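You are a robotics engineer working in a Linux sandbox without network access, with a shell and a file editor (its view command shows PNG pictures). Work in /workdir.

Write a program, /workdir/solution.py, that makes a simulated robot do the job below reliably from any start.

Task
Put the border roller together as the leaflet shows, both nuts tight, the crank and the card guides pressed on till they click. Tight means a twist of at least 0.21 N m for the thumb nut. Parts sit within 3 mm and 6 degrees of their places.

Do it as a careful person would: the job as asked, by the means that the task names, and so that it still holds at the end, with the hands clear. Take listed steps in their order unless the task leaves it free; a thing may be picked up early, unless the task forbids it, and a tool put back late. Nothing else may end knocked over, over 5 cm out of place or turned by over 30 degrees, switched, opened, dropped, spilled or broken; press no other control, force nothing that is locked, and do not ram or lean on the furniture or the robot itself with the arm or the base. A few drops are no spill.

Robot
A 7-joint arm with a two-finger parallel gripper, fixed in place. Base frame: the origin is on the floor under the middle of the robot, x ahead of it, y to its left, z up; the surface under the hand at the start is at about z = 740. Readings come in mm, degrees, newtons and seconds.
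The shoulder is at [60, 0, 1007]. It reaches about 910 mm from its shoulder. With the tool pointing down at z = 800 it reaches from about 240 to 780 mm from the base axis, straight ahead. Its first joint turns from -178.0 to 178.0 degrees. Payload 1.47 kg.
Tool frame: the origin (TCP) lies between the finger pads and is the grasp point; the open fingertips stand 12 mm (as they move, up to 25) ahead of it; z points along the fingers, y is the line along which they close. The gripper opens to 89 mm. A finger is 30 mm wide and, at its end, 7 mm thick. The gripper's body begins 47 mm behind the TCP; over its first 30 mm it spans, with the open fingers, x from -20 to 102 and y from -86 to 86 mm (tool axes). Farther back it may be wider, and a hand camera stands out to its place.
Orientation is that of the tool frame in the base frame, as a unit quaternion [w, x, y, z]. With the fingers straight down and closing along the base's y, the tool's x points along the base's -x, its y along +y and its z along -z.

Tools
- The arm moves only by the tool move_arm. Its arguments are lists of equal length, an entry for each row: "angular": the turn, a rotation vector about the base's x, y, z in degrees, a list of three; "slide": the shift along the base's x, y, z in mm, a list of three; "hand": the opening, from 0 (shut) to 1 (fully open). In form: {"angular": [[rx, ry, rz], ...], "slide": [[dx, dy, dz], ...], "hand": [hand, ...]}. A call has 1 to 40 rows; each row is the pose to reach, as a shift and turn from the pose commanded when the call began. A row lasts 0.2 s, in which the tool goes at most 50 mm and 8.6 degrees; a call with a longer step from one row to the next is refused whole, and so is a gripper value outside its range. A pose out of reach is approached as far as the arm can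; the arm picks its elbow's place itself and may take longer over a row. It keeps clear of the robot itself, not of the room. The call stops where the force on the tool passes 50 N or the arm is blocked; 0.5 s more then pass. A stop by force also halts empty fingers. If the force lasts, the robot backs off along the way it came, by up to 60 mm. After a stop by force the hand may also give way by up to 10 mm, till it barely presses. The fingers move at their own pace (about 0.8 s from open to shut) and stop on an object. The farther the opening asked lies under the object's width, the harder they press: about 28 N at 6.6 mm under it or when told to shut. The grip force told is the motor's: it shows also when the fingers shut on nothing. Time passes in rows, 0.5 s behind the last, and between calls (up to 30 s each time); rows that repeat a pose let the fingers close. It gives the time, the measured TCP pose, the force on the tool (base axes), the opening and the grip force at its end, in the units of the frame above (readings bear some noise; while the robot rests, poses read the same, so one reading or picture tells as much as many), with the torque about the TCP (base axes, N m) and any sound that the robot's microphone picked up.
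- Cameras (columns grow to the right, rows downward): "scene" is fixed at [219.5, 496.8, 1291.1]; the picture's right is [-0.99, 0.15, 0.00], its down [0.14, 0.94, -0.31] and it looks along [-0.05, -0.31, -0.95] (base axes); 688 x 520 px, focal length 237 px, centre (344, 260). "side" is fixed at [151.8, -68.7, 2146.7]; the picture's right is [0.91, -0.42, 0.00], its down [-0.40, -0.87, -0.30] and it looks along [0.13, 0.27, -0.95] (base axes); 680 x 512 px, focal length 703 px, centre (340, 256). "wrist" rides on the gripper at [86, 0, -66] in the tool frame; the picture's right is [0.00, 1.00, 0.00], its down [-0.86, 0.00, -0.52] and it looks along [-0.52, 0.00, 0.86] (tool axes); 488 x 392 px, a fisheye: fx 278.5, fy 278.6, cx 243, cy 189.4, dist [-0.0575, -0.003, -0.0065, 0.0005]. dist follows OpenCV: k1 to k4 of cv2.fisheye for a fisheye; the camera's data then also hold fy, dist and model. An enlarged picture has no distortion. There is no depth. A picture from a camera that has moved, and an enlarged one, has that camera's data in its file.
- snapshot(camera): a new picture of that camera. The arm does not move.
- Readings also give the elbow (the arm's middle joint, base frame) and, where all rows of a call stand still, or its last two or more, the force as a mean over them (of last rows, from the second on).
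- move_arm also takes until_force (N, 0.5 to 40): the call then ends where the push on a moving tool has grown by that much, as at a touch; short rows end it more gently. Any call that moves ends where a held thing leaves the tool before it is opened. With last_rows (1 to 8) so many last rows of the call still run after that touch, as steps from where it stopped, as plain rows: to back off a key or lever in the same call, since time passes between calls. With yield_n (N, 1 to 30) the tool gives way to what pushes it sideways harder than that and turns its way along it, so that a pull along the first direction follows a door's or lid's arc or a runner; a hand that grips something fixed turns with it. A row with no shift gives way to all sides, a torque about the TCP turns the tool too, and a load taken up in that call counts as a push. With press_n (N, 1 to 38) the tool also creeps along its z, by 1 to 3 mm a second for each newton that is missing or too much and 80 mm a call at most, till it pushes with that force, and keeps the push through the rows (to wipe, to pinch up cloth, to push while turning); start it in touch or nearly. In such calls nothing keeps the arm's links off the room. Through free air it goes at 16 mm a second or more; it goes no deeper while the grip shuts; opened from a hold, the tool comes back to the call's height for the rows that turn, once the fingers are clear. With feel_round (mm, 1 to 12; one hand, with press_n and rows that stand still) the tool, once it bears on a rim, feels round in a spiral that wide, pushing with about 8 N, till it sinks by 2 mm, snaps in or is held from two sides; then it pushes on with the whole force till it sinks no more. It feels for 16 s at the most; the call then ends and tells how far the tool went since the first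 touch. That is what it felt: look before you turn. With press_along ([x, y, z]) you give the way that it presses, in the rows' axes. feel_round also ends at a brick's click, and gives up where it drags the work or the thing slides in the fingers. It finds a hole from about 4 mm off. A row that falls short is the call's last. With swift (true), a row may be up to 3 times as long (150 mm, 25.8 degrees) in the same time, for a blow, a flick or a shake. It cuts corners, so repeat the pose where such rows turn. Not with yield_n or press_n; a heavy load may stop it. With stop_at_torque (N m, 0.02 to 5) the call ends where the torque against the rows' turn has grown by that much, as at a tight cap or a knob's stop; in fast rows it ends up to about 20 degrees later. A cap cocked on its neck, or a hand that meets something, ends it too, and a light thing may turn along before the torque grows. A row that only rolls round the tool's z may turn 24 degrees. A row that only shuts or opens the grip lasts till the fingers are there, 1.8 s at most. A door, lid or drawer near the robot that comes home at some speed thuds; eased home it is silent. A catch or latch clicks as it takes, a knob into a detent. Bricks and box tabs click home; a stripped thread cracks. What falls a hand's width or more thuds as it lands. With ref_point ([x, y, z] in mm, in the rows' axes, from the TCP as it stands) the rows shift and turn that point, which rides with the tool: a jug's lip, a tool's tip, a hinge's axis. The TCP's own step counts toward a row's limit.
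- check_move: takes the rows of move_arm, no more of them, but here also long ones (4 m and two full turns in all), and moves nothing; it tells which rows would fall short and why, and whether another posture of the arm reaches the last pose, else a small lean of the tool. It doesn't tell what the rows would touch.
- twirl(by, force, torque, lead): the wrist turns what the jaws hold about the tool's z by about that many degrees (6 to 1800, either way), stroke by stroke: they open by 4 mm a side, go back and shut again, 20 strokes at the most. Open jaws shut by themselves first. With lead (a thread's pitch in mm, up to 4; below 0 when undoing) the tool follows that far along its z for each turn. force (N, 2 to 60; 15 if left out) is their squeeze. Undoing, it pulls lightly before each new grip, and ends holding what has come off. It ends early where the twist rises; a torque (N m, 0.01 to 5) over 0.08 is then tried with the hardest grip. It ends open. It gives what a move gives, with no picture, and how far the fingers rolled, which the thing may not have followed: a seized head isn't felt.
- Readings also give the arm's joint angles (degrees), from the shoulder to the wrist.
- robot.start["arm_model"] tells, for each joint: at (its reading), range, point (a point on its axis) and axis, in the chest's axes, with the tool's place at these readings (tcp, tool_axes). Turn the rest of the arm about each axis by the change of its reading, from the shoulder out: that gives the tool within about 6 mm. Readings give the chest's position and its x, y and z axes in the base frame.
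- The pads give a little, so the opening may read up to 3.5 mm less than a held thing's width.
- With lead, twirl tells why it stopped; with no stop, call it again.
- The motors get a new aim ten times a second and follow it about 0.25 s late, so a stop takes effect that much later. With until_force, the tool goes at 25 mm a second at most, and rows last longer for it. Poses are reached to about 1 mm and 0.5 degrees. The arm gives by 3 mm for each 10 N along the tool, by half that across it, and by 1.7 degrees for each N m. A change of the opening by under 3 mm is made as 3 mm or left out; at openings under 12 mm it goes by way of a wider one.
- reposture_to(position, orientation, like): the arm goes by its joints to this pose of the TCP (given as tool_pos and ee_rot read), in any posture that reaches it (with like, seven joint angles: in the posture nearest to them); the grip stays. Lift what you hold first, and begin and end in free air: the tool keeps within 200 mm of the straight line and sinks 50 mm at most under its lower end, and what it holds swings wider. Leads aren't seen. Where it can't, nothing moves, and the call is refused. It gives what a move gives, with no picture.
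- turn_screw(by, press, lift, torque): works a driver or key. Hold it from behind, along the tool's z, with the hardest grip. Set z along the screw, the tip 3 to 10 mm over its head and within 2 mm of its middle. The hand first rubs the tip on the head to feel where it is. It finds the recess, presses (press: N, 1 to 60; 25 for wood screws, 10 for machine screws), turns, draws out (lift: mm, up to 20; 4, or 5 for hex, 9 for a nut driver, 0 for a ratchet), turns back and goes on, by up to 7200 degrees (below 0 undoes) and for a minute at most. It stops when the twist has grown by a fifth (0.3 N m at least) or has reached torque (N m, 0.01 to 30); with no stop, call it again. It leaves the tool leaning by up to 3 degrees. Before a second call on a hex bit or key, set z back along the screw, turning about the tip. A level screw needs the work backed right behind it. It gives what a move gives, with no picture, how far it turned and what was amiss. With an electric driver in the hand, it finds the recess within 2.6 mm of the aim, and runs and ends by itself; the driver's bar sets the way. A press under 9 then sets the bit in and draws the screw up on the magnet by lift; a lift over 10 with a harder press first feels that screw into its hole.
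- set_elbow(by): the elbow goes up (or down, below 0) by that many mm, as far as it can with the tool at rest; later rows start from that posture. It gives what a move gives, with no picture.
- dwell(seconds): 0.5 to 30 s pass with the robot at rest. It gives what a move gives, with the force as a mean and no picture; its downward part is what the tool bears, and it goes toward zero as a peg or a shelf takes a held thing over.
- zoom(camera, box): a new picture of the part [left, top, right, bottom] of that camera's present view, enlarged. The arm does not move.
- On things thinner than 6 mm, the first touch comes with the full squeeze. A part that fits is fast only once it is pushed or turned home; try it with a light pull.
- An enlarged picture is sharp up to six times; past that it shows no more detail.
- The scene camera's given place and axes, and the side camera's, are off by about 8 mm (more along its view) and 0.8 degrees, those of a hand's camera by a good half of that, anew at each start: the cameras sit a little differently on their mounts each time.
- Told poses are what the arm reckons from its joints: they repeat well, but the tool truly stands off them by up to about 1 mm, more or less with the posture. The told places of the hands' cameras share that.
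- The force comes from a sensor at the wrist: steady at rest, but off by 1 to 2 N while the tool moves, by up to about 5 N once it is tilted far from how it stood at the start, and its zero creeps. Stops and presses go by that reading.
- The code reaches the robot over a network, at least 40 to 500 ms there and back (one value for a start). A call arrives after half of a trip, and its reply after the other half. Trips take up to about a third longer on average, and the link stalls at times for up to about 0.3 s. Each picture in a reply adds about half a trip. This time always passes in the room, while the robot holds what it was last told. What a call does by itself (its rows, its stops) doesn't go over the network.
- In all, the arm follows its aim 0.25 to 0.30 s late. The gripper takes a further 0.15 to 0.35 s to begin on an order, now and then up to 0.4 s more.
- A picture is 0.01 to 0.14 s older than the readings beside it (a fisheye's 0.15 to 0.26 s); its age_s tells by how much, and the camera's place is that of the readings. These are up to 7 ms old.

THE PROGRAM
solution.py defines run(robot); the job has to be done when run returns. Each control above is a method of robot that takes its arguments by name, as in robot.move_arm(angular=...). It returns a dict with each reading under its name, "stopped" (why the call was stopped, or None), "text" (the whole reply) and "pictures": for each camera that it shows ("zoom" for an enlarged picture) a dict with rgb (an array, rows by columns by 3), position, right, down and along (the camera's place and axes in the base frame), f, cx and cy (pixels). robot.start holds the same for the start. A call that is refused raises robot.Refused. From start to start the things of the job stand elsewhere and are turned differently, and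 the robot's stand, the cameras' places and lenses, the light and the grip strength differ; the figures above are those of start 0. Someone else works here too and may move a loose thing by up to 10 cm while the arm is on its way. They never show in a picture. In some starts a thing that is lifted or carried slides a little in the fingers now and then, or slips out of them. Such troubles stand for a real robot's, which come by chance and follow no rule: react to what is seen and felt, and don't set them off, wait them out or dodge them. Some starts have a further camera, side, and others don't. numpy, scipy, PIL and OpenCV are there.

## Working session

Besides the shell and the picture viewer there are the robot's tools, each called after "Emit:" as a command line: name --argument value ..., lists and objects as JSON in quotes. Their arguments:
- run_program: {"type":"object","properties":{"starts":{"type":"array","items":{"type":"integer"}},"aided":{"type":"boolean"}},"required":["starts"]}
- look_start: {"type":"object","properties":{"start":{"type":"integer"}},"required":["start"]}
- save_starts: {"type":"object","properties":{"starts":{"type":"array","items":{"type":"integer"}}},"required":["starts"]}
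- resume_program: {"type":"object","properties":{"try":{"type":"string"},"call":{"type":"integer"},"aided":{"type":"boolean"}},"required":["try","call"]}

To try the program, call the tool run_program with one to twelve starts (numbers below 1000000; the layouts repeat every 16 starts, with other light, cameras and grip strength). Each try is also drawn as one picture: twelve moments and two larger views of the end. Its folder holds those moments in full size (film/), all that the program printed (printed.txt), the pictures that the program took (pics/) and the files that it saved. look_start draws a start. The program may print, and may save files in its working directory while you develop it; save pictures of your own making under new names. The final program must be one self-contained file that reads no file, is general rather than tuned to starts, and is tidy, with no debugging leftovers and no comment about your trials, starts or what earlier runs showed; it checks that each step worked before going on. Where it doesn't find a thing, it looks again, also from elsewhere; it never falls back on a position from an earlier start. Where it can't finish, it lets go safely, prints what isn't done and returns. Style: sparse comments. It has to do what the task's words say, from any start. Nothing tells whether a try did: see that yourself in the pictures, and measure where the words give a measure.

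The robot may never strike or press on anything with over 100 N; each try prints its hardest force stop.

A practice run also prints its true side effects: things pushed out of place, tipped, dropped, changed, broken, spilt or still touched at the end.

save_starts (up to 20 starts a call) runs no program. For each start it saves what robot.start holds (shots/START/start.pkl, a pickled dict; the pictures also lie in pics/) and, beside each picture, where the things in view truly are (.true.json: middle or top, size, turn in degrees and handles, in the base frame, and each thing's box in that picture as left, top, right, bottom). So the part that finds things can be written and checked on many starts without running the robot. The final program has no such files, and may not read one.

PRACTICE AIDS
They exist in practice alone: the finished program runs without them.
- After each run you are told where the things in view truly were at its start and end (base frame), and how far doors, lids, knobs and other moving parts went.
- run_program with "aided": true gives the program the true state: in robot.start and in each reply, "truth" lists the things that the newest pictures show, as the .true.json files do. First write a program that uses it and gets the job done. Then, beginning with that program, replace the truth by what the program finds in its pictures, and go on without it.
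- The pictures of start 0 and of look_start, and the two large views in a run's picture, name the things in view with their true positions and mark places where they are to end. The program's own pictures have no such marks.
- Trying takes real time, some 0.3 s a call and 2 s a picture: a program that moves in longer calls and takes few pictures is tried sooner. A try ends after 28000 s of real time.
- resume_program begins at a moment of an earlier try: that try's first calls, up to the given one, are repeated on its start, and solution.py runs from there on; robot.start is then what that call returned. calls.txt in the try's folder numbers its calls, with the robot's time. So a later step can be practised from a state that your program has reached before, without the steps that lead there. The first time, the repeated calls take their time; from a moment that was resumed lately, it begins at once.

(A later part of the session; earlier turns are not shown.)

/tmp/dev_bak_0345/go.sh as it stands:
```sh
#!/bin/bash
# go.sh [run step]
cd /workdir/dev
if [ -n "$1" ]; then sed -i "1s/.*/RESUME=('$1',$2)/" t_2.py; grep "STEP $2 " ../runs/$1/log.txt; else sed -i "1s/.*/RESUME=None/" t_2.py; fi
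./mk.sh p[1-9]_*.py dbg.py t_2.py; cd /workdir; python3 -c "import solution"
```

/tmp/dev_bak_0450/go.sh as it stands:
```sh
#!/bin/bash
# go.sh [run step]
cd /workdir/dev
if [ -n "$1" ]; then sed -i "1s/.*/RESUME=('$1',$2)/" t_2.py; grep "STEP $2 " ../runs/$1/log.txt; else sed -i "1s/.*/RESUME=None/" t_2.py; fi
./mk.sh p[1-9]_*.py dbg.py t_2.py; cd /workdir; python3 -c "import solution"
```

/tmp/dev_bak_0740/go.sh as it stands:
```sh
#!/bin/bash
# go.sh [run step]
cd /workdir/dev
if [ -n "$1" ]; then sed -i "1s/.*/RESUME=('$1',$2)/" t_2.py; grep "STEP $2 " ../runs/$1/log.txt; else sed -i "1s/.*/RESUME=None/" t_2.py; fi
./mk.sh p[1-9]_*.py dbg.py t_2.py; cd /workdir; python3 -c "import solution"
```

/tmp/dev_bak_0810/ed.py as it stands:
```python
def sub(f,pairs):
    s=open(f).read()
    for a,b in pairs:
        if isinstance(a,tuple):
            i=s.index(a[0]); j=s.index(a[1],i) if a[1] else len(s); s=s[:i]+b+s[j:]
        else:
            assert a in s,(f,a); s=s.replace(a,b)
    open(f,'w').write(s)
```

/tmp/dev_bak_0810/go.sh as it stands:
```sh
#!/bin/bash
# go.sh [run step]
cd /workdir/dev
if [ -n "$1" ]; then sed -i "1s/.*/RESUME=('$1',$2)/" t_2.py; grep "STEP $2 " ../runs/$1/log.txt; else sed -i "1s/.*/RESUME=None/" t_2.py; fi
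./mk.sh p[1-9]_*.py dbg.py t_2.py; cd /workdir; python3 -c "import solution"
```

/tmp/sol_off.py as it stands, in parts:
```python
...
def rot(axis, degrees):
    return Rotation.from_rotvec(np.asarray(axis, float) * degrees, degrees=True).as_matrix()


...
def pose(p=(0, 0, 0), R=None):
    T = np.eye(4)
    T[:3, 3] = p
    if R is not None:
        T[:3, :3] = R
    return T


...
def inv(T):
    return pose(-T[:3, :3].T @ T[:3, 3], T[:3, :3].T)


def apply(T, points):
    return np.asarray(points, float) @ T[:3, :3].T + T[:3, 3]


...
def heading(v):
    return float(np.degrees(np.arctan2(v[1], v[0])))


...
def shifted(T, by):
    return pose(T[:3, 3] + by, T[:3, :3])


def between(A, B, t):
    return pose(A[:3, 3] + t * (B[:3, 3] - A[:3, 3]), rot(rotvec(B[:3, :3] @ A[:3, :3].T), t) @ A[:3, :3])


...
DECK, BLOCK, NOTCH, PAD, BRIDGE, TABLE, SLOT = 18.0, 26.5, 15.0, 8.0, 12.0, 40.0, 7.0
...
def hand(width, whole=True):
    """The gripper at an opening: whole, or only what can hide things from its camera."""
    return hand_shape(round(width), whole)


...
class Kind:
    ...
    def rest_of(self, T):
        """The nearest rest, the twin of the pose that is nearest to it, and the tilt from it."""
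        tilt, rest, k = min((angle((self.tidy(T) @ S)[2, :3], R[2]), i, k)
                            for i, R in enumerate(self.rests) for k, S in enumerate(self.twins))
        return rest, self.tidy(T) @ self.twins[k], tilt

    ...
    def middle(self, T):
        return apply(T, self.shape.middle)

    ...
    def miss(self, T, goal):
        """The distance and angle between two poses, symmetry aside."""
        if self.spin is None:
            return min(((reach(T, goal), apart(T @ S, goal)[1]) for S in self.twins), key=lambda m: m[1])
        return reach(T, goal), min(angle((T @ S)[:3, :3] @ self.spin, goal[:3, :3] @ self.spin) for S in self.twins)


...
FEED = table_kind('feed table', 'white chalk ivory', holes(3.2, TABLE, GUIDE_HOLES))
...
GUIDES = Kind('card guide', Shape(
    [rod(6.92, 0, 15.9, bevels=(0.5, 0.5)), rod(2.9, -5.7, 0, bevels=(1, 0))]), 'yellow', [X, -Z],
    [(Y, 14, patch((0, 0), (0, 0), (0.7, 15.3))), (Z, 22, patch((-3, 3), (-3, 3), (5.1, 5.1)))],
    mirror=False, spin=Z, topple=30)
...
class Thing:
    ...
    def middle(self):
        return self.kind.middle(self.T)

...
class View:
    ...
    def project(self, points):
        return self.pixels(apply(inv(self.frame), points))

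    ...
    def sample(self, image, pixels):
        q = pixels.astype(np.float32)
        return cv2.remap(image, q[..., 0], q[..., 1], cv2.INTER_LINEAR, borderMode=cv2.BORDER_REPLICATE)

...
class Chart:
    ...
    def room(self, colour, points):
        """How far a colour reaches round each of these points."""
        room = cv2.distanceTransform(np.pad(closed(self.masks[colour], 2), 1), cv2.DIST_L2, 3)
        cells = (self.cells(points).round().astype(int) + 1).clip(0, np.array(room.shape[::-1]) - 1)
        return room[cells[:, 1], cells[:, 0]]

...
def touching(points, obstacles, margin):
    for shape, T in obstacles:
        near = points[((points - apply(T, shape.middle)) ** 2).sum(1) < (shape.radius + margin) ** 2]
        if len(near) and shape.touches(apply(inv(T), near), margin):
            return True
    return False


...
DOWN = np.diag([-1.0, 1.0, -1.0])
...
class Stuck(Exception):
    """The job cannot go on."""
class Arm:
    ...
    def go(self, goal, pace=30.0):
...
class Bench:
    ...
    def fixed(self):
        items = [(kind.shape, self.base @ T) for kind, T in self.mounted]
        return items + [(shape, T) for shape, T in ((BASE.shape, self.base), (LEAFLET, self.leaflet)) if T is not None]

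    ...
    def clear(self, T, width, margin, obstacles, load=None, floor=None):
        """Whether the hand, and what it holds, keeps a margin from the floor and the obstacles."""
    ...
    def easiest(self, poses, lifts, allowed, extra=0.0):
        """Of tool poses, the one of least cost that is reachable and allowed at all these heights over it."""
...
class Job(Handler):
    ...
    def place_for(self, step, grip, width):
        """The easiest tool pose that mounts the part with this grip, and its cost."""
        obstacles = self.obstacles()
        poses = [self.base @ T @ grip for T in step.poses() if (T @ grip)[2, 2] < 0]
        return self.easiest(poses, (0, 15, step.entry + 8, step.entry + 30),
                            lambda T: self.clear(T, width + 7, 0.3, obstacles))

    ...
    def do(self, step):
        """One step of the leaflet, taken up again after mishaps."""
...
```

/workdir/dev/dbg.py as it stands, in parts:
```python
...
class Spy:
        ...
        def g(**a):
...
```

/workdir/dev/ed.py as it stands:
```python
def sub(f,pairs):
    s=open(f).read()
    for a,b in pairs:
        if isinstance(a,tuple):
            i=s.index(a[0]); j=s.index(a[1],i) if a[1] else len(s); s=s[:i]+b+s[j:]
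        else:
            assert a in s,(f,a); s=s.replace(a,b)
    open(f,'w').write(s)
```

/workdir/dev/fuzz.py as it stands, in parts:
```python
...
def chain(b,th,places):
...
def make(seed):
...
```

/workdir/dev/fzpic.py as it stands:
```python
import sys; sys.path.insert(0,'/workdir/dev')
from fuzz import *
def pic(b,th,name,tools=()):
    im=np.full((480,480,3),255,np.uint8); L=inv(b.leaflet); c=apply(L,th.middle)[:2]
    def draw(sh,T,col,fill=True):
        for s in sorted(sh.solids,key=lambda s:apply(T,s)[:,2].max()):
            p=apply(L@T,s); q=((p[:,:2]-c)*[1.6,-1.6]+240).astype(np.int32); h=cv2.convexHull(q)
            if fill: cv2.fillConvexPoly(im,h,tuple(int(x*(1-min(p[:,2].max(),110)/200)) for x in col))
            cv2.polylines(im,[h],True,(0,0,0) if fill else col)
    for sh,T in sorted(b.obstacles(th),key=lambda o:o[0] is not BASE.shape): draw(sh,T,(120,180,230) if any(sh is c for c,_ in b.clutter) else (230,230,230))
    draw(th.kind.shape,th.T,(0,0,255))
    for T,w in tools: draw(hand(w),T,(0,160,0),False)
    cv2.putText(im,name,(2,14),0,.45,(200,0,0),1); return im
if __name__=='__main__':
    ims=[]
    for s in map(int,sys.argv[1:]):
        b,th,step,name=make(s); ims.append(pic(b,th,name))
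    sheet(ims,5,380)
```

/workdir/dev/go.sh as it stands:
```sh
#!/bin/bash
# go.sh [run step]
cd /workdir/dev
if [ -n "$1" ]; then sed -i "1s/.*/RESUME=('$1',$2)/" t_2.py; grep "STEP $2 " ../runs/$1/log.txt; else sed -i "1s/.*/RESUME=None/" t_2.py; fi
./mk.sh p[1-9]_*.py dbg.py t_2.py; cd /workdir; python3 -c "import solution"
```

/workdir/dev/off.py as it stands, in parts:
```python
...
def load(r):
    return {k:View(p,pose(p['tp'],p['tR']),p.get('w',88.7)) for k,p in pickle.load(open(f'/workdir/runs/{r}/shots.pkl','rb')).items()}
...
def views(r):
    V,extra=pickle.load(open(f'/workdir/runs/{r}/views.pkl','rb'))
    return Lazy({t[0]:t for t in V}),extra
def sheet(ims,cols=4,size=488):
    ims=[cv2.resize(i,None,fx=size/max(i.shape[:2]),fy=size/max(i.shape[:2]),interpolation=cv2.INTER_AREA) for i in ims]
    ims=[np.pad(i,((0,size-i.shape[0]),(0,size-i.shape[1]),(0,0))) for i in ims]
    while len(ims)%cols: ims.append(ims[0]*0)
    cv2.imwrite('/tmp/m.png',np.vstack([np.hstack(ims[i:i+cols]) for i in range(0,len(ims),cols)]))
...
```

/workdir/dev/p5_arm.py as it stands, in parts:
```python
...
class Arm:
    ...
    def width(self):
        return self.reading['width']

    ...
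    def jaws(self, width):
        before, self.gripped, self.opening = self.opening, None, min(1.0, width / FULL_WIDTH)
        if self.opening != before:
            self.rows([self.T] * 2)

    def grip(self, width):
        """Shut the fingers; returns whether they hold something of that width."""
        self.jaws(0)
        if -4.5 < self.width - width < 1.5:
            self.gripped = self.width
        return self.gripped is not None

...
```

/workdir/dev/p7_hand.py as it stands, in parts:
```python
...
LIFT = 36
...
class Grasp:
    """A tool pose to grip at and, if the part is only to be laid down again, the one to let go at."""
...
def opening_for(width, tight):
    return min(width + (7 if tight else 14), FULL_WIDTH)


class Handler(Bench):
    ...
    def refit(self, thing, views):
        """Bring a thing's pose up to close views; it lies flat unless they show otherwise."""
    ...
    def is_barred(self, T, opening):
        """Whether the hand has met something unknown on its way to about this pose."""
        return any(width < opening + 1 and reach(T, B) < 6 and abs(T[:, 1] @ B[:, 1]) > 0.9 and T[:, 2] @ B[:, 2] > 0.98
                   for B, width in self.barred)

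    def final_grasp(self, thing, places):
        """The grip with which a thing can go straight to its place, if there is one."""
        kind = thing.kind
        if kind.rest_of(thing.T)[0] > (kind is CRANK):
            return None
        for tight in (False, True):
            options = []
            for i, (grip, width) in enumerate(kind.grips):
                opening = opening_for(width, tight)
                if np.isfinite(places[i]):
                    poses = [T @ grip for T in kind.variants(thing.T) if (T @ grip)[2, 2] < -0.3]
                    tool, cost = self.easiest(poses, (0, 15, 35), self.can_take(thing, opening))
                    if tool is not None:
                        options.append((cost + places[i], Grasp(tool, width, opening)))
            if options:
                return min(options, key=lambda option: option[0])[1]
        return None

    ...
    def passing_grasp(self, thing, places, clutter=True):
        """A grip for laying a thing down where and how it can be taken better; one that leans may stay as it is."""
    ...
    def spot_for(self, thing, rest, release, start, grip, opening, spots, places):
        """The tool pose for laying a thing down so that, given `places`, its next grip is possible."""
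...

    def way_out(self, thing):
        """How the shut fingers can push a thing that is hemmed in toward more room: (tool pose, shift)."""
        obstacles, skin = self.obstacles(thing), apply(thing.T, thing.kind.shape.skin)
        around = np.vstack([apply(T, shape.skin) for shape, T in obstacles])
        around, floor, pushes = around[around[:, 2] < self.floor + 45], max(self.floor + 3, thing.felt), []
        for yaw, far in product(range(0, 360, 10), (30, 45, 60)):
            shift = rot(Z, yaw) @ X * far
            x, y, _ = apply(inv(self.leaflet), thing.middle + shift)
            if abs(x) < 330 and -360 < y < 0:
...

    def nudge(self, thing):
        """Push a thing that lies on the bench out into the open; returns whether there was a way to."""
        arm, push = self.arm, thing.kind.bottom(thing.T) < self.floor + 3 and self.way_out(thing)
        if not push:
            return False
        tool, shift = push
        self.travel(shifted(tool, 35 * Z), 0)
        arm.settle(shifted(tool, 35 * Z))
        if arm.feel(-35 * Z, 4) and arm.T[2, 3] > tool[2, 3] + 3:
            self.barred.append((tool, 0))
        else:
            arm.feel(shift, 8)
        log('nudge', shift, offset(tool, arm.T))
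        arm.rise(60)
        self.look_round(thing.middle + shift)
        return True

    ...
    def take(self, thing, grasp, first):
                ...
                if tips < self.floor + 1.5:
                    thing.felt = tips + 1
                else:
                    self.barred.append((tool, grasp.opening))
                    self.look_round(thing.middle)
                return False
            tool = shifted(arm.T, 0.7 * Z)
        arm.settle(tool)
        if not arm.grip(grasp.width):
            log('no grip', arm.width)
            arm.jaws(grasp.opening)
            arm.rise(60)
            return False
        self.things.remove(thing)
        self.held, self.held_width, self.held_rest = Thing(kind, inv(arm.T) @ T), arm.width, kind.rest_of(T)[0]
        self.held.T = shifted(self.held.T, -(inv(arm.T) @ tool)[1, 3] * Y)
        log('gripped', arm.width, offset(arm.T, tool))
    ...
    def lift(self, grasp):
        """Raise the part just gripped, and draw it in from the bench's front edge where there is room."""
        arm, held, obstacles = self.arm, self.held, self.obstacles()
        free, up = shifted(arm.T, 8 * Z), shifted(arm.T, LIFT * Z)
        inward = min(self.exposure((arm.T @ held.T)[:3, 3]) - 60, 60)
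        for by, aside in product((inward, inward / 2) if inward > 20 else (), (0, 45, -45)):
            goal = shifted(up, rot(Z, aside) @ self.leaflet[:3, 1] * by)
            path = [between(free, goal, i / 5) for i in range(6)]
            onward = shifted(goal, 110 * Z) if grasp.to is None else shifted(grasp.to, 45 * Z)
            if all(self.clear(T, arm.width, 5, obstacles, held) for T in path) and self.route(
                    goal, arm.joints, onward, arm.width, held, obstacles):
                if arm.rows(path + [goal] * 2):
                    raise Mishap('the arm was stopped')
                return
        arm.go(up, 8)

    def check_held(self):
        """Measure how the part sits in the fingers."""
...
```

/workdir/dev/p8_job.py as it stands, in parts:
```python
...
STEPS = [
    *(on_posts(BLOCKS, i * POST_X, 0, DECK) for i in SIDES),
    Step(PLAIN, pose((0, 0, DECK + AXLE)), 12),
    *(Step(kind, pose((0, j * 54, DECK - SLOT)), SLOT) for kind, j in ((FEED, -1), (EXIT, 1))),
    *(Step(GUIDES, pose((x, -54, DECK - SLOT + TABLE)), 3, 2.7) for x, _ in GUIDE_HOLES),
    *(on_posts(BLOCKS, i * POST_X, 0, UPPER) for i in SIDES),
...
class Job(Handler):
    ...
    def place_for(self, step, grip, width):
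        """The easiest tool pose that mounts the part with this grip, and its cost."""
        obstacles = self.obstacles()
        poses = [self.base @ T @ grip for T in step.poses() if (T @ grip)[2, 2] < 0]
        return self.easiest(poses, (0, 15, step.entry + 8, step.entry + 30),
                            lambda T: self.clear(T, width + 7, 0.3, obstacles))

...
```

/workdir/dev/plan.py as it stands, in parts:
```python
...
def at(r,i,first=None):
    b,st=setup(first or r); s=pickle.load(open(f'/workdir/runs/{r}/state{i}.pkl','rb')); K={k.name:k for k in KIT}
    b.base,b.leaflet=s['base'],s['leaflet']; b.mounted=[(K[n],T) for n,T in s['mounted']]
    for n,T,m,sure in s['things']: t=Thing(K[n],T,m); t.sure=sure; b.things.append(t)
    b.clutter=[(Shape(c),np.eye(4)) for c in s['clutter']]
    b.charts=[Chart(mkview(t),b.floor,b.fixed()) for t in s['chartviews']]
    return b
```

```bash
cd /workdir/dev; mv patch.py /tmp/patch_drag.py; sed -n 1,222p p1_geom.py | sed -n '95,222p'
```

```text
    axis = np.cross(a, b)
    if np.linalg.norm(axis) < 1e-6:
        axis = np.cross(a, Y if abs(a[1]) < 0.9 else X)
    return rot(unit(axis), angle(a, b))


def about(point, R):
    return pose(point - R @ point, R)


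# ---------------------------------------------------------------- shapes

def rect(w, d, z, at=(0, 0), corner=0.0):
    if not corner:
        return np.array([[at[0] + i * w / 2, at[1] + j * d / 2, z] for i, j in ((1, 1), (-1, 1), (-1, -1), (1, -1))])
    centres = rect(w - 2 * corner, d - 2 * corner, z, at)
    return np.array([c + corner * rot(Z, 90 * k + a)[:, 0] for k, c in enumerate(centres) for a in range(0, 91, 18)])


def ring(r, z, at=(0, 0), n=32):
    a = np.arange(n) * 2 * np.pi / n
    return np.c_[at[0] + r * np.cos(a), at[1] + r * np.sin(a), np.full(n, float(z))]


def box(w, d, z0, z1, at=(0, 0), corner=0.0, bevel=0.0):
    loops = [rect(w, d, z0, at, corner), rect(w, d, z1 - bevel, at, corner)]
    if bevel:
        loops.append(rect(w - 2 * bevel, d - 2 * bevel, z1, at, corner and corner - bevel))
    return np.vstack(loops)


def lathe(profile, at=(0, 0)):
    return np.vstack([ring(r, z, at) for r, z in profile])


def rod(r, z0, z1, at=(0, 0), bevels=(0, 0)):
    lo, hi = bevels
    return lathe([(r - lo, z0)] * bool(lo) + [(r, z0 + lo), (r, z1 - hi)] + [(r - hi, z1)] * bool(hi), at)


def along_x(points):
    return points[:, [2, 0, 1]]


class Shape:
    """Convex solids, and closed lines (with their face's normal) that are drawn on them."""

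    def __init__(self, solids, lines=(), creased=False):
        self.solids, self.lines, self.planes, edges, start = list(solids), list(lines), [], [], 0
        for points in solids:
            hull = ConvexHull(points)
            normals = hull.equations[:, :3]
            self.planes.append(np.unique(hull.equations.round(5), axis=0))
            for i, (corners, neighbours) in enumerate(zip(hull.simplices, hull.neighbors)):
                for k, j in enumerate(neighbours):
                    if j > i and normals[i] @ normals[j] < 0.9999:
                        edges.append((*(np.delete(corners, k) + start), *normals[i], *normals[j], 0))
            start += len(points)
        for points, normal in lines:
            n = len(points)
            edges += [(start + i, start + (i + 1) % n, *normal, *normal, 1) for i in range(n)]
            start += n
        self.vertices = np.vstack(list(solids) + [points for points, _ in lines])
        edges = np.array(edges)
        self.ends, self.left, self.right = edges[:, :2].astype(int), edges[:, 2:5], edges[:, 5:8]
        self.drawn = edges[:, 8] > 0
        self.sharp = (np.einsum('ij,ij->i', self.left, self.right) < 0.5) & creased
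        self.balls = [(s.mean(0), np.linalg.norm(s - s.mean(0), axis=1).max()) for s in solids]
        self.low, self.high = self.vertices.min(0), self.vertices.max(0)
        self.middle = (self.low + self.high) / 2
        self.radius = np.linalg.norm(self.vertices - self.middle, axis=1).max()

    @cached_property
    def skin(self):
        """The corners, and points all over the surface about 3 mm apart (more on large things)."""
        pitch, points = max(3.0, self.radius / 36), list(self.solids)
        for solid in self.solids:
            for corners in solid[ConvexHull(solid).simplices]:
                n = int(np.ptp(corners, axis=0).max() * 1.5 / pitch) + 2
                a, b = np.triu_indices(n)
                points.append(np.c_[a, b - a, n - 1 - b] @ corners / (n - 1))
        points = np.vstack(points)
        return points[np.unique((points / pitch).round(), axis=0, return_index=True)[1]]

    @cached_property
    def seams(self):
        """For 16 stretches of each edge, whether two solids meet flush there, so that nothing shows."""
        def inside(p):
            return np.any([(p @ planes[:, :3].T + planes[:, 3]).max(-1) < 0 for planes in self.planes], axis=0)

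        points = np.linspace(*self.vertices[self.ends.T], 33, axis=1)[:, 1::2]
        left, right = 0.3 * self.left[:, None], 0.3 * self.right[:, None]
        covered = inside(points + left - right) | inside(points - left + right)
        return covered & ~inside(points + left + right) & ~self.drawn[:, None]

    def hides(self, eye, points, slack=0.3):
        """Which points lie behind this shape, seen from the eye (all in its own axes)."""
        hidden, rays = np.zeros(len(points), bool), unit(points - eye)
        for planes, (centre, radius) in zip(self.planes, self.balls):
            near = np.flatnonzero(((centre - eye) ** 2).sum() - (rays @ (centre - eye)) ** 2 < radius ** 2)
            gap = planes[:, :3] @ eye + planes[:, 3] + slack
            rate = (points[near] - eye) @ planes[:, :3].T
            t = -gap / np.where(np.abs(rate) < 1e-9, 1e-9, rate)
            hidden[near] |= np.where(rate < 0, t, 0).max(1) < np.where(rate >= 0, t, 1).min(1).clip(max=1)
        return hidden

    def touches(self, points, margin):
        points = points[((points > self.low - margin) & (points < self.high + margin)).all(1)]
        for planes, (centre, radius) in zip(self.planes, self.balls):
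            near = points[((points - centre) ** 2).sum(1) < (radius + margin) ** 2]
            if ((near @ planes[:, :3].T + planes[:, 3]).max(1) < margin).any():
                return True
        return False

    def outline(self, eye, spacing):
        """Evenly spread places on the edges that show from the eye: (edge, fraction along it)."""
        a, b = self.vertices[self.ends[:, 0]], self.vertices[self.ends[:, 1]]
        view = unit(eye - a)
        left, right = np.einsum('ij,ij->i', view, self.left), np.einsum('ij,ij->i', view, self.right)
        inner = (np.minimum(left, right) > 0.12) & (self.drawn | self.sharp)
        edges = np.flatnonzero((left * right < 0) | inner)
        length = np.linalg.norm(np.cross(b - a, view), axis=1)[edges]
        total = np.cumsum(length)
        s = np.arange(spacing / 2, total[-1], spacing)
        k = np.searchsorted(total, s)
        edges, t = edges[k], 1 - (total[k] - s) / length[k]
        real = ~self.seams[edges, (t * 16).astype(int).clip(0, 15)]
        return edges[real], t[real]
```

```bash
cd /workdir/dev; cat > /tmp/e.py <<'E'
import sys; sys.path.insert(0,'/workdir/dev')
from ed import sub
sub('/workdir/dev/p7_hand.py',[(('    def way_out(','    def nudge('),'''    def roomier(self, thing, obstacles):
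        """Shifts that take a thing over the mat, those toward the most room first."""
        around = np.vstack([apply(T, shape.skin) for shape, T in obstacles])
        around, shifts = around[around[:, 2] < self.floor + 45], []
        for yaw, far in product(range(0, 360, 10), (30, 50, 75)):
            goal = thing.middle + rot(Z, yaw) @ X * far
            x, y, _ = apply(inv(self.leaflet), goal)
            if abs(x) < 330 and -380 < y < 0:
                (dx, dy, _), room = (around - goal).T, np.full(8, thing.kind.shape.radius + 30)
                np.minimum.at(room, (np.arctan2(dy, dx) // (np.pi / 4)).astype(int), np.hypot(dx, dy))
                beyond = max(0, np.linalg.norm((goal - self.arm.kin.shoulder)[:2]) - 650) + max(0, -340 - y)
                shifts.append((room.mean() - far / 50 - beyond / 3, goal - thing.middle))
        return [shift for _, shift in sorted(shifts, key=lambda shift: -shift[0])]

    def pushers(self, thing, way):
        """Poses of the shut fingers just behind a thing, each with its awkwardness."""
        frame = pose([*thing.middle[:2], self.floor], rot(Z, heading(way)))
        skin = apply(inv(frame) @ thing.T, thing.kind.shape.skin)
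        heights = [z for z in (max(3, thing.felt - self.floor), DECK + 2) if z < skin[:, 2].max() - 3]
        for lean, roll, height in product((0, -15, 15, -30, 30, -45, 45), range(0, 360, 90), heights):
            R = rot(X, lean) @ rot(Z, roll) @ DOWN
            tips = hand(0).skin @ R.T
            rise, body = height - tips[:, 2].min(), skin[skin[:, 2] > height]
            tips = tips[tips[:, 2] + rise < min(skin[:, 2].max(), height + 20)]
            for aside in (0, -8, 8, -15, 15):
                across = aside - tips[:, 1].mean()
                beside = np.abs(body[:, 1] - across - (tips[:, 1].min() + tips[:, 1].max()) / 2) - np.ptp(tips[:, 1]) / 2
                if beside.min() < -5:
                    behind = body[beside < 2, 0].min() - 3 - tips[:, 0].max()
                    yield frame @ pose((behind, across, rise), R), abs(lean) / 10 + abs(aside) / 4 + height / 10

    def way_out(self, thing):
        """How the shut fingers can push a thing that is hemmed in toward more room: (tool pose, shift)."""
        obstacles, skin = self.obstacles(thing), apply(thing.T, thing.kind.shape.skin)
        for margin, shift in product((4, 1, -2.5, -6), self.roomier(thing, obstacles)):
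            if any(touching(skin + shift * i / 8, obstacles, min(margin, -2)) for i in range(1, 9)):
                continue

            def free(T):
                return all(self.clear(shifted(T, shift * i / 6), 0, margin, obstacles, floor=self.floor)
                           for i in range(7)) and self.clear(T, 0, 1, [(thing.kind.shape, thing.T)])

            options = [(T, cost) for T, cost in self.pushers(thing, shift) if free(T) and not self.is_barred(T, 0)]
            tool, _ = self.easiest([T for T, _ in options], (0, 15, 35), free, [cost for _, cost in options])
            if tool is not None:
                return tool, shift
        return None

''')])
E
python3 /tmp/e.py; OMP_NUM_THREADS=1 timeout 570 python3 fuzz.py 2 19 37 46 85 106 119 123 130
```

```text
n0F      2 045_start189 s6 card guide0  [  37. -125.] 21s
n0F      19 045_start190 s13 thumb nut1  [ 247. -358.] 21s
nF       37 045_start193 s3 feed table0  [  71. -189.] 8s
n0F      46 040_start171 s11 pressure pad0  [ -59. -201.] 11s
n0F      85 045_start193 s5 card guide0  [-102. -136.] 46s
nF       106 040_start160 s12 top bridge0  [  44. -308.] 2s
nF       119 045_start196 s9 dotted roller0  [  70. -132.] 6s
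0nnnnX   123 040_start163 s0 bearing block2  [ -98. -221.] 66s
n0F      130 045_start189 s5 card guide0 leaflet [-122.   -6.] 52s
```

```bash
cd /workdir/dev; cat > /tmp/a.py <<'E'
import sys; sys.path.insert(0,'/workdir/dev')
from fuzz import *
b,th,step,name=make(123)
print([b.place_for(step,*g)[1] for g in th.kind.grips])
for t in b.things: print(t.kind.name,apply(inv(b.base),t.middle),t.merit,t.sure,t.kind.rest_of(t.T)[::2])
E
OMP_NUM_THREADS=1 python3 /tmp/a.py; head -30 ../runs/040_start163/log.txt | cut -c1-200
```

```text
[inf, inf]
top bridge [-183.04   75.36    5.69] 0.8181284443656011 True (0, 0.40718204028599814)
feed table [-159.53  -29.75   20.64] 0.8115701097995043 True (0, 0.6385612476015486)
plain roller [248.05 -46.93   7.69] 0.6515998479931854 True (0, 0.04870854013847395)
crank [246.96 120.4    8.8 ] 0.7457142779321382 True (0, 0.3269191405836987)
dotted roller [255.66  15.15  13.13] 0.5060192922527871 True (0, 0.26399736888793207)
exit table [-368.66  -16.85   14.15] 0.558354119459788 True (0, 0.21220944092412683)
thumb nut [362.96  77.72   8.91] 0.7655647377173106 True (0, 0.0735931373427937)
pressure pad [  82.41 -158.39    3.85] 0.6603773697367255 True (0, 0.5621999550478646)
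bearing block [-79.38 -40.24  25.1 ] 0.6303164051539862 True (2, 0.0)
pressure pad [ 376.13 -172.45    3.9 ] 0.6407999992370605 True (0, 0.2816390128259509)
bearing block [-280.17   14.07   12.32] 0.5897804720061166 True (0, 0.7531482193062916)
card guide [167.96 126.32   6.85] 0.7484588610089343 True (0, 0.07179315098406942)
thumb nut [304.02  82.55   9.04] 0.6702395071585974 True (0, 0.05246577915119421)
bearing block [-360.31 -155.15   12.4 ] 0.5592203396558761 True (3, 0.39012460027939366)
bearing block [133.85 -17.42  12.37] 0.555136809477935 True (0, 0.40451902880828944)
card guide [-109.75   83.31    6.82] 0.7100159259552651 True (0, 0.1234680072752807)
   25 cal [0.89, 0.78, 0.92, 0.83, 0.91, 0.72] [ 81.87   1.87 -63.33   0.4   -0.25  -0.08] [398.51 378.88 746.05] 0.21
   48 cal [0.89, 0.78, 0.91, 0.83, 0.91, 0.72, 0.92, 1.0, 0.88, 0.0, 0.0, 0.72] [ 81.63   3.49 -63.18   0.43  -0.21   0.54] [398.47 378.93 745.85] 0.22
   48 cal [ 81.63   3.49 -63.18   0.43  -0.21   0.54] [398.37 378.9  745.82] -47.54 44.27
   48 beari: 0.63/0 0.59/0 0.56/3 0.56/0 | press: 0.66/0 0.64/0 | top b: 0.82/0 | feed : 0.81/0 | exit : 0.56/0 | plain: 0.65/0 | dotte: 0.51/0 | thumb: 0.77/0 0.67/0 | card : 0.75/0 0.71/0 | crank: 0
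STEP 0 bearing block 48 44
   51 examine bearing block [0.94, 0.94] (0, 0.0001783079228255446) [235.59 679.97 758.32]
   54 take 0 0.98 [-0.09  0.38  0.    0.   -0.   -0.09] [235.22 679.86 758.33]
   58 gripped 50.1 [-0.16  0.21 -0.02  0.16  0.01  0.02]
   64 held [ 0.53  0.37 -0.48  0.    0.08 -0.12] 0.99 0.98 [ 0.76  0.38 -0.74 -0.01 -0.21 -0.15]
   65 base 0.74 [-0.09 -0.34  0.02 -0.01  0.   -0.04]
   68 hover 0 [ 0.35 -0.34 -0.    0.33 -0.12  0.22]
   69 seat 0.58 [-2.4  0.1  5.7] []
   73 sits None 0.98 0.38 [-0.34  0.24  0.52] 0.25
STEP 1 bearing block 73 49
   80 examine bearing block [0.96, 0.96] (0, 0.00019538736271967834) [221.31 596.08 758.32]
   85 take 0 0.96 [-1.01 -0.58  1.28 -0.33  0.27 -0.02] [220.34 595.64 759.61]
   93 gripped 50.1 [ 0.46 -0.33  0.8   0.02 -0.17 -0.24]
   99 held [-0.52  0.03  0.18  0.01  0.06 -0.09] 0.95 0.95 [-0.64  0.02  0.31  0.09  0.29 -0.03]
   100 base 0.71 [-0.1   1.01  0.07 -0.01 -0.   -0.09]
   101 hover 0 [ 0.44 -0.    0.    0.07 -0.   -0.1 ]
   102 seat 1.0 [-1.2 -1.1  5.1] []
   106 sits None 0.98 0.37 [-0.2   0.36  0.95] 0.71
STEP 2 plain roller 106 53
   112 examine plain roller [0.87, 0.85] (0, 3.3077531467594084e-05) [533.58 164.71 765.6 ]
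   115 take 0 0.95 [-0.02  0.16  0.24 -2.13 -0.    0.02] [533.48 164.59 765.85]
   119 gripped 25.2 [-0.36 -0.03 -0.29 -0.26 -0.01  0.15]
   125 held [-0.01  0.24  0.   -0.   -0.    0.  ] 0.95 0.95 [-0.01  0.24  0.   -0.01 -0.01 -0.  ]
   126 base 0.73 [ 0.01 -0.41 -0.01 -0.01 -0.01  0.43]
   129 hover 0 [-0.04  0.48 -0.    0.   -0.   -0.17]
   130 seat 0.52 [-0.6  0.1  4.8] []
```

```bash
cd /workdir/dev; cat > /tmp/e.py <<'E'
import sys; sys.path.insert(0,'/workdir/dev')
from ed import sub
sub('/workdir/dev/p8_job.py',[('''        obstacles = self.obstacles()
        poses = [self.base @ T @ grip for T in step.poses()''','''        obstacles = self.obstacles() if self.held else self.fixed()
        poses = [self.base @ T @ grip for T in step.poses()''')])
sub('/workdir/dev/p5_arm.py',[('''    def grip(self, width):
        """Shut the fingers; returns whether they hold something of that width."""
        self.jaws(0)
        if -4.5 < self.width - width < 1.5:''','''    def grip(self, width, slack):
        """Shut the fingers; returns whether they hold something of that width, or up to `slack` less."""
        self.jaws(0)
        if -slack < self.width - width < 1.5:''')])
sub('/workdir/dev/p7_hand.py',[("arm.grip(grasp.width):","arm.grip(grasp.width, 4.5 if grasp.to is None else 7):")])
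E
python3 /tmp/e.py; cat > /tmp/a.py <<'E'
import sys; sys.path.insert(0,'/workdir/dev')
from fuzz import *
from fzpic import pic
import cProfile,pstats
V,ex=views('045_start191')
b=at('045_start191',3); b.things=[t for t in b.things if t.kind is not FEED]
T=pickle.load(open('/tmp/F.pkl','rb'))[0][0]; th=Thing(FEED,T,1); 
for k in (178,193,215,218,222,246,249):
    P,s=b.refit(th,[V[k]]); print(k,round(s,2),FEED.miss(P,T))
b.things.append(th)
places=[b.place_for(STEPS[3],*g)[1] for g in FEED.grips]
t=time.time(); g=b.passing_grasp(th,places); print(g and (inv(T)@g.tool,g.width),time.time()-t)
sheet([pic(b,th,'',[(g.tool,g.opening)] if g else [])],1,480)
print(chain(b,th,places))
V,ex=views('045_start195')
b=at('045_start195',6)
th=min([t for t in b.things if t.kind is GUIDES],key=lambda t:np.linalg.norm(t.middle-[587,430,752]))
th.T,s=b.refit(th,[V[307]]); w=b.way_out(th); print(w and (inv(b.leaflet)@w[0],inv(b.leaflet)[:3,:3]@w[1]))
print(chain(b,th,[b.place_for(STEPS[6],*g)[1] for g in GUIDES.grips]))
E
OMP_NUM_THREADS=1 python3 /tmp/a.py
```

```text
Still running in the background as job /tmp/bash_jobs.1000/ecef55fc1e2d (pid 13817).
```

```bash
cat /tmp/bash_jobs.1000/ecef55fc1e2d/stdout; which py-spy
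```

```text
which: no py-spy in (/usr/local/sbin:/usr/local/bin:/usr/sbin:/usr/bin:/sbin:/bin)
```

```bash
kill -- -$(cat /tmp/bash_jobs.1000/ecef55fc1e2d/pid); cd /workdir/dev; cat > /tmp/a.py <<'E'
import sys; sys.path.insert(0,'/workdir/dev')
from fuzz import *
from fzpic import pic
V,ex=views('045_start191')
b=at('045_start191',3); b.things=[t for t in b.things if t.kind is not FEED]
T=pickle.load(open('/tmp/F.pkl','rb'))[0][0]; th=Thing(FEED,T,1); 
for k in (178,193,215,218,222,246,249):
    P,s=b.refit(th,[V[k]]); print(k,round(s,2),FEED.miss(P,T))
b.things.append(th)
places=[b.place_for(STEPS[3],*g)[1] for g in FEED.grips]
old=b.spot_for
def sf(thing,rest,release,start,grip,opening,spots,pl):
    t=time.time(); r=old(thing,rest,release,start,grip,opening,spots,pl); print('spot_for',rest,start[:3,2],opening,pl is not None,r is not None,round(time.time()-t,1),flush=True); return r
b.spot_for=sf
ro=b.route
def route(*a):
    t=time.time(); r=ro(*a); print('  route',r is not None,round(time.time()-t,1),flush=True); return r
b.route=route
t=time.time(); g=b.passing_grasp(th,places); print(g and (inv(T)@g.tool,g.width),time.time()-t)
E
OMP_NUM_THREADS=1 timeout 90 python3 -u /tmp/a.py | uniq -c | head -60
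```

```text
      1 178 0.64 (0.9092827849667643, 0.5264457393670218)
      1 193 0.8 (1.030334564652518, 0.5343497680869389)
      1 215 0.73 (0.637979955937967, 0.5761374564603722)
      1 218 0.65 (0.4403684639092616, 0.43636389638043)
      1 222 0.78 (1.6165474291532316, 0.7612637527793303)
      1 246 0.89 (2.595221144028712, 1.1302666228078386)
      1 249 0.88 (1.5993554261659209, 2.0761355312055954)
      1   route False 1.3
      2   route False 1.2
      1   route False 1.5
      1   route False 1.1
      4   route False 1.2
      1   route False 1.3
      7   route False 1.2
      1   route False 1.3
      1   route False 1.2
      1   route False 1.4
      1   route False 1.5
      1   route False 1.4
      1   route False 1.2
      1   route False 1.3
      1   route False 1.5
      1   route False 1.3
      1 spot_for 3 [ 0. -0. -1.] 50 True False 36.4
      1   route False 1.4
      2   route False 1.2
      1   route False 1.3
     13   route False 1.2
      1   route False 1.3
      5   route False 1.2
      1   route False 1.3
      3   route False 1.2
      1 spot_for 3 [ 0. -0. -1.] 50 True False 36.0
      1   route False 1.2
      1   route False 1.3
      5   route False 1.2
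      1   route False 1.4
      1   route False 1.2
```

```bash
cd /workdir/dev; cat > /tmp/e.py <<'E'
import sys; sys.path.insert(0,'/workdir/dev')
from ed import sub
sub('/workdir/dev/p7_hand.py',[('''                opening = opening_for(width, tight)
                to = self.spot_for(thing, rest, release, shifted(T, LIFT * Z) @ grip, grip, opening, spots, goals)
                if to is not None:
                    return Grasp(T @ grip, width, opening, to)
        return None
''','''                opening, up = opening_for(width, tight), self.way_up(T @ grip, width, Thing(kind, inv(grip)), thing)
                to = None if up is None else self.spot_for(thing, rest, release, up, grip, opening, spots, goals)
                if to is not None:
                    return Grasp(T @ grip, width, opening, to)
        return None

    def way_up(self, tool, width, load, thing=None):
        """The tool pose that lifts a part free: straight up, or slanting away from what it lies against."""
        near, all_round = self.obstacles(thing, clutter=False), self.obstacles(thing)
        for far, yaw in [(0, 0), *product((15, 30), range(0, 360, 30))]:
            up = shifted(tool, LIFT * Z + far * rot(Z, yaw) @ X)
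            if all(self.clear(shifted(up, z * Z), width, 2.5, all_round, load) for z in range(0, 100, 12)) and all(
                    self.clear(between(tool, up, i / 6), width, -1.5, near, load) for i in range(1, 6)):
                return up
        return None
'''),('''        arm.go(up, 8)

    def check_held''','''        freed = self.way_up(arm.T, arm.width, held)
        arm.go(up if freed is None else freed, 8)

    def check_held''')])
E
python3 /tmp/e.py; cat >> /tmp/a.py <<'E'
b.spot_for,b.route=old,ro
print(b.way_up(g.tool,g.width,Thing(FEED,inv(g.tool)@T),th)[:3,3]-g.tool[:3,3],g.tool)
ims=[pic(b,th,'',[(g.tool,g.opening)] if g else [])]
print(chain(b,th,places))
V,ex=views('045_start195')
b=at('045_start195',6)
th=min([t for t in b.things if t.kind is GUIDES],key=lambda t:np.linalg.norm(t.middle-[587,430,752]))
th.T,s=b.refit(th,[V[307]]); w=b.way_out(th); print(w and (inv(b.leaflet)@w[0],inv(b.leaflet)[:3,:3]@w[1]))
sheet(ims+[pic(b,th,'',[(w[0],0)])],2,480)
print(chain(b,th,[b.place_for(STEPS[6],*g)[1] for g in GUIDES.grips]))
E
OMP_NUM_THREADS=1 timeout 300 python3 -u /tmp/a.py | uniq -c | tail -n +8 | head -60;  OMP_NUM_THREADS=1 timeout 200 python3 fuzz.py 25 123
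```

```text
      1   route True 0.6
      1 spot_for 3 [ 0. -0. -1.] 50 True True 0.8
      1 (array([[  0.83,  -0.  ,   0.56, -42.96],
      1        [ -0.  ,   1.  ,   0.  ,  -0.  ],
      1        [ -0.56,   0.  ,   0.83,   4.69],
      1        [  0.  ,   0.  ,   0.  ,   1.  ]]), 36) 1.6295654773712158
      1 [ 7.5  12.99 36.  ] [[ -0.5    0.86   0.   466.7 ]
      1  [  0.86   0.5   -0.   365.81]
      1  [ -0.    -0.    -1.   823.78]
      1  [  0.     0.     0.     1.  ]]
      1 310F
      1 (array([[ -0.11,   0.99,  -0.07,  93.45],
      1        [  0.86,   0.13,   0.5 , -24.3 ],
      1        [  0.5 ,  -0.  ,  -0.87,  31.7 ],
      1        [  0.  ,   0.  ,   0.  ,   1.  ]]), array([-29.74,  -3.93,   0.  ]))
      1 nn0F
0F       25 045_start200 s11 pressure pad0  [  60. -180.] 3s
0F       123 040_start163 s0 bearing block2  [ -98. -221.] 2s
```

View /tmp/m.png

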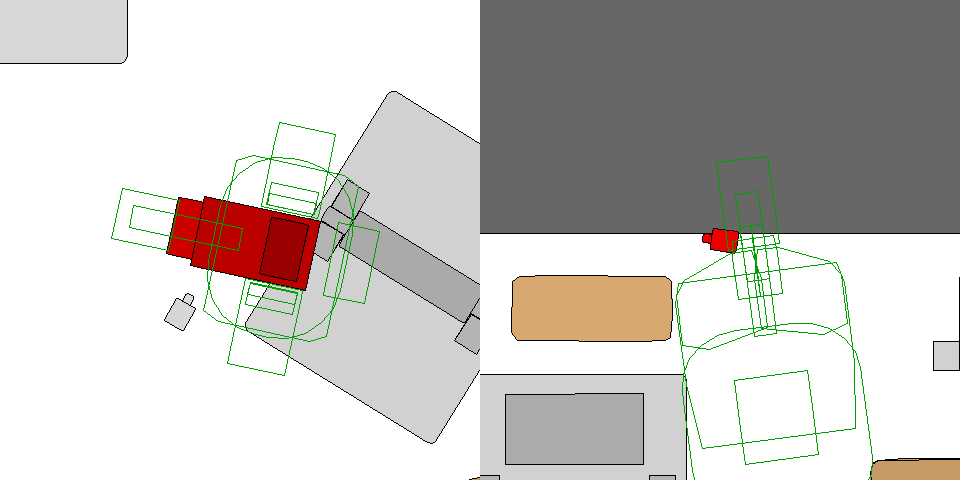

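```bash
cd /workdir/dev; cat > patch.py <<'E'
_pg=j.passing_grasp; cnt=[0]
def pg(thing,places,clutter=True):
    cnt[0]+=1
    return None if cnt[0]==1 else _pg(thing,places,clutter)
j.passing_grasp=pg
j.do(STEPS[6])
raise Stuck('test over')
E
./go.sh 045_start195 6; (OMP_NUM_THREADS=1 timeout 1500 python3 fuzz.py r 140 500 > /tmp/fz1.txt 2>&1 &)
```

```text
STEP 6 card guide 285 95
```

Emit:
resume_program --try "045_start195" --call 285

```text
start 195: the program ran to its end; ended at 898 s after 115 calls; force stops 0; side effects: none; picture: runs/049_start195/film.png
truly, at the start (base frame, mm): roller base middle [399.0, 380.0, 798.0], turned -47.0 degrees; bearing block middle [476.0, 271.0, 759.0], turned -150.0 degrees; bearing block middle [235.0, 682.0, 759.0], turned -85.0 degrees; bearing block middle [42.0, 541.0, 759.0], turned 104.0 degrees; bearing block middle [221.0, 597.0, 759.0], turned 176.0 degrees; pressure pad middle [339.0, 214.0, 750.0], turned -15.0 degrees; pressure pad middle [526.0, -13.0, 750.0], turned -178.0 degrees; plain roller middle [534.0, 165.0, 766.0], turned 43.0 degrees; dotted roller middle [584.0, 199.0, 766.0], turned 43.0 degrees; feed table middle [269.0, 478.0, 766.0], turned -47.0 degrees; exit table middle [137.0, 640.0, 763.0], turned 126.0 degrees; top bridge middle [331.0, 566.0, 752.0], turned -122.0 degrees; card guide middle [385.0, 517.0, 753.0], turned -5.0 degrees; card guide middle [606.0, 340.0, 753.0], turned 151.0 degrees; thumb nut middle [701.0, 165.0, 755.0], turned -46.0 degrees; thumb nut middle [665.0, 211.0, 755.0], turned 132.0 degrees
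truly, at the end (base frame, mm): roller base middle [399.0, 380.0, 798.0], turned -47.0 degrees; bearing block middle [437.0, 340.0, 777.0], turned -48.0 degrees; bearing block middle [235.0, 682.0, 759.0], turned -86.0 degrees; bearing block middle [42.0, 541.0, 759.0], turned 104.0 degrees; bearing block middle [362.0, 421.0, 777.0], turned -48.0 degrees; pressure pad middle [339.0, 214.0, 750.0], turned -15.0 degrees; pressure pad middle [526.0, -13.0, 750.0], turned -178.0 degrees; plain roller middle [400.0, 380.0, 785.0], turned -138.0 degrees; dotted roller middle [584.0, 199.0, 766.0], turned 43.0 degrees; feed table middle [360.0, 344.0, 777.0], turned -47.0 degrees; exit table middle [439.0, 416.0, 777.0], turned 133.0 degrees; top bridge middle [331.0, 566.0, 752.0], turned -122.0 degrees; card guide middle [344.0, 361.0, 803.0], turned -97.0 degrees; card guide middle [376.0, 326.0, 803.0], turned 159.0 degrees; thumb nut middle [701.0, 165.0, 755.0], turned -46.0 degrees; thumb nut middle [665.0, 211.0, 755.0], turned 132.0 degrees
FAILED 7 Stuck('test over')
```

```bash
cat /workdir/runs/049_start195/log.txt | cut -c1-200 | head -60
```

```text
   289 examine card guide [0.96, 0.96] (0, 8.537736462515939e-07) [586.96 428.81 752.74]
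   294 nudge [-22.98  19.28   0.  ] [-29.12   0.13  -0.74   0.11   0.04   0.09]
   301 examine card guide [0.98, 0.98] (0, 5.0509930079323e-06) [570.4  447.57 752.74]
   306 nudge [ 19.28 -22.98   0.  ] [ 0.32  0.13 -3.7   0.05  0.1   0.05]
   314 examine card guide [0.97, 0.97] (0, 6.445849674396954e-06) [570.17 447.89 752.74]
   319 nudge [ 19.28 -22.98   0.  ] [-29.97   0.07   0.72   0.15  -0.04  -0.03]
   327 examine card guide [0.67] (0, 6.502146373618258e-06) [571.77 448.63 752.74]
   333 nudge [ 19.28 -22.98   0.  ] [-30.1    0.17   0.33   0.09   0.11  -0.01]
   341 examine card guide [0.56] (0, 2.2588727439225506e-06) [571.83 448.68 752.74]
   345 examine card guide [0.45, 1.0] (0, 7.636383641665695e-06) [589.6  427.56 752.74]
   349 take 0 0.99 [ 0.01  0.28 -0.3  -0.22 -0.   -0.  ] [589.17 427.56 752.75]
   353 gripped 21.1 [-0.03  0.42 -0.3  -0.2   0.12  0.1 ]
   359 held [-0.05 -0.03 -0.11  0.   -0.   -0.06] 0.9 0.9 [ 0.87 -0.01 -1.03  0.02 -0.23 -0.03]
   361 laid -0.02
   368 examine card guide [0.98, 0.98] (0, 7.73124918760008e-06) [179.65 531.76 752.74]
   374 take 0 1.0 [ 0.01 -0.48 -0.54  0.25  0.02  0.  ] [179.81 532.48 752.75]
   377 gripped 13.9 [-0.06 -0.03 -0.58  0.19 -0.11  0.03]
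   384 held [ 0.23  0.64  0.11 -0.    0.04  0.01] 0.83 0.85 [ 0.57  0.68 -0.23 -0.02  1.72  0.03]
   385 base 0.8 [ 0.66 -0.51 -0.04 -0.   -0.   -0.02]
   386 play 0.93 [ 0.2   0.32 -0.12 -0.04 -0.03  0.06]
   387 hover 0 [ 0.03  0.04 -0.01 -0.1   0.15  0.05]
   388 seat 0.29 [ 0.7 -0.5  2.7] []
   391 sits None 1.0 1.0 [0.08 0.07 0.  ] 0.11
   397 press 0.5 ['snap']
Traceback (most recent call last):
  File "solution.py", line 2380, in run
    if os.path.exists('/workdir/dev/patch.py'): exec(open('/workdir/dev/patch.py').read(),{**globals(),'j':j})
                                                ~~~~^^^^^^^^^^^^^^^^^^^^^^^^^^^^^^^^^^^^^^^^^^^^^^^^^^^^^^^^^^
  File "<string>", line 7, in <module>
<run_path>.Stuck: test over
```

```bash
cd /workdir/dev; cat > /tmp/a.py <<'E'
import sys; sys.path.insert(0,'/workdir/dev')
from plan import *
V,ex=views('045_start195'); b=at('045_start195',6)
def warp(v,y0,slope,x0,x1,s0,s1):
    x,s=np.meshgrid(np.arange(x0,x1,.25),np.arange(s1,s0,-.25))
    g=np.dstack([x,y0+s*np.sin(np.radians(slope)),s*np.cos(np.radians(slope))])
    return v.sample(v.tones,v.project(apply(b.leaflet,g))).mean(-1)
for pair in ((289,307),(293,307),(289,293)):
  for slope in (25,30,35):
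    r=[]
    for y0 in np.arange(-8,6,.5):
        a,c=(warp(V[k],y0,slope,78,98,8,28) for k in pair); r.append((np.corrcoef(a.ravel(),c.ravel())[0,1],y0))
    print(pair,slope,np.round(max(r),2))
ims=[]
for k in (289,293,307):
    a=warp(V[k],-2,30,50,110,-15,45); ims.append(cv2.cvtColor(((a-a.min())/np.ptp(a)*255).astype(np.uint8),cv2.COLOR_GRAY2BGR))
sheet(ims,3,480)
E
OMP_NUM_THREADS=1 python3 /tmp/a.py; cut -c1-8 /tmp/fz1.txt | sort | uniq -c | sort -rn
```

```text
(289, 307) 25 [ 0.91 -7.5 ]
(289, 307) 30 [ 0.82 -8.  ]
(289, 307) 35 [ 0.57 -8.  ]
(293, 307) 25 [0.73 2.  ]
(293, 307) 30 [0.65 1.5 ]
(293, 307) 35 [0.64 1.  ]
(289, 293) 25 [ 0.94 -1.5 ]
(289, 293) 30 [ 0.95 -2.5 ]
(289, 293) 35 [ 0.93 -4.5 ]
     44 0F      
     36 F       
      8 n0F     
      5 10F     
      4 nF      
      1 310F    
      1 210F    
      1 00F     
```

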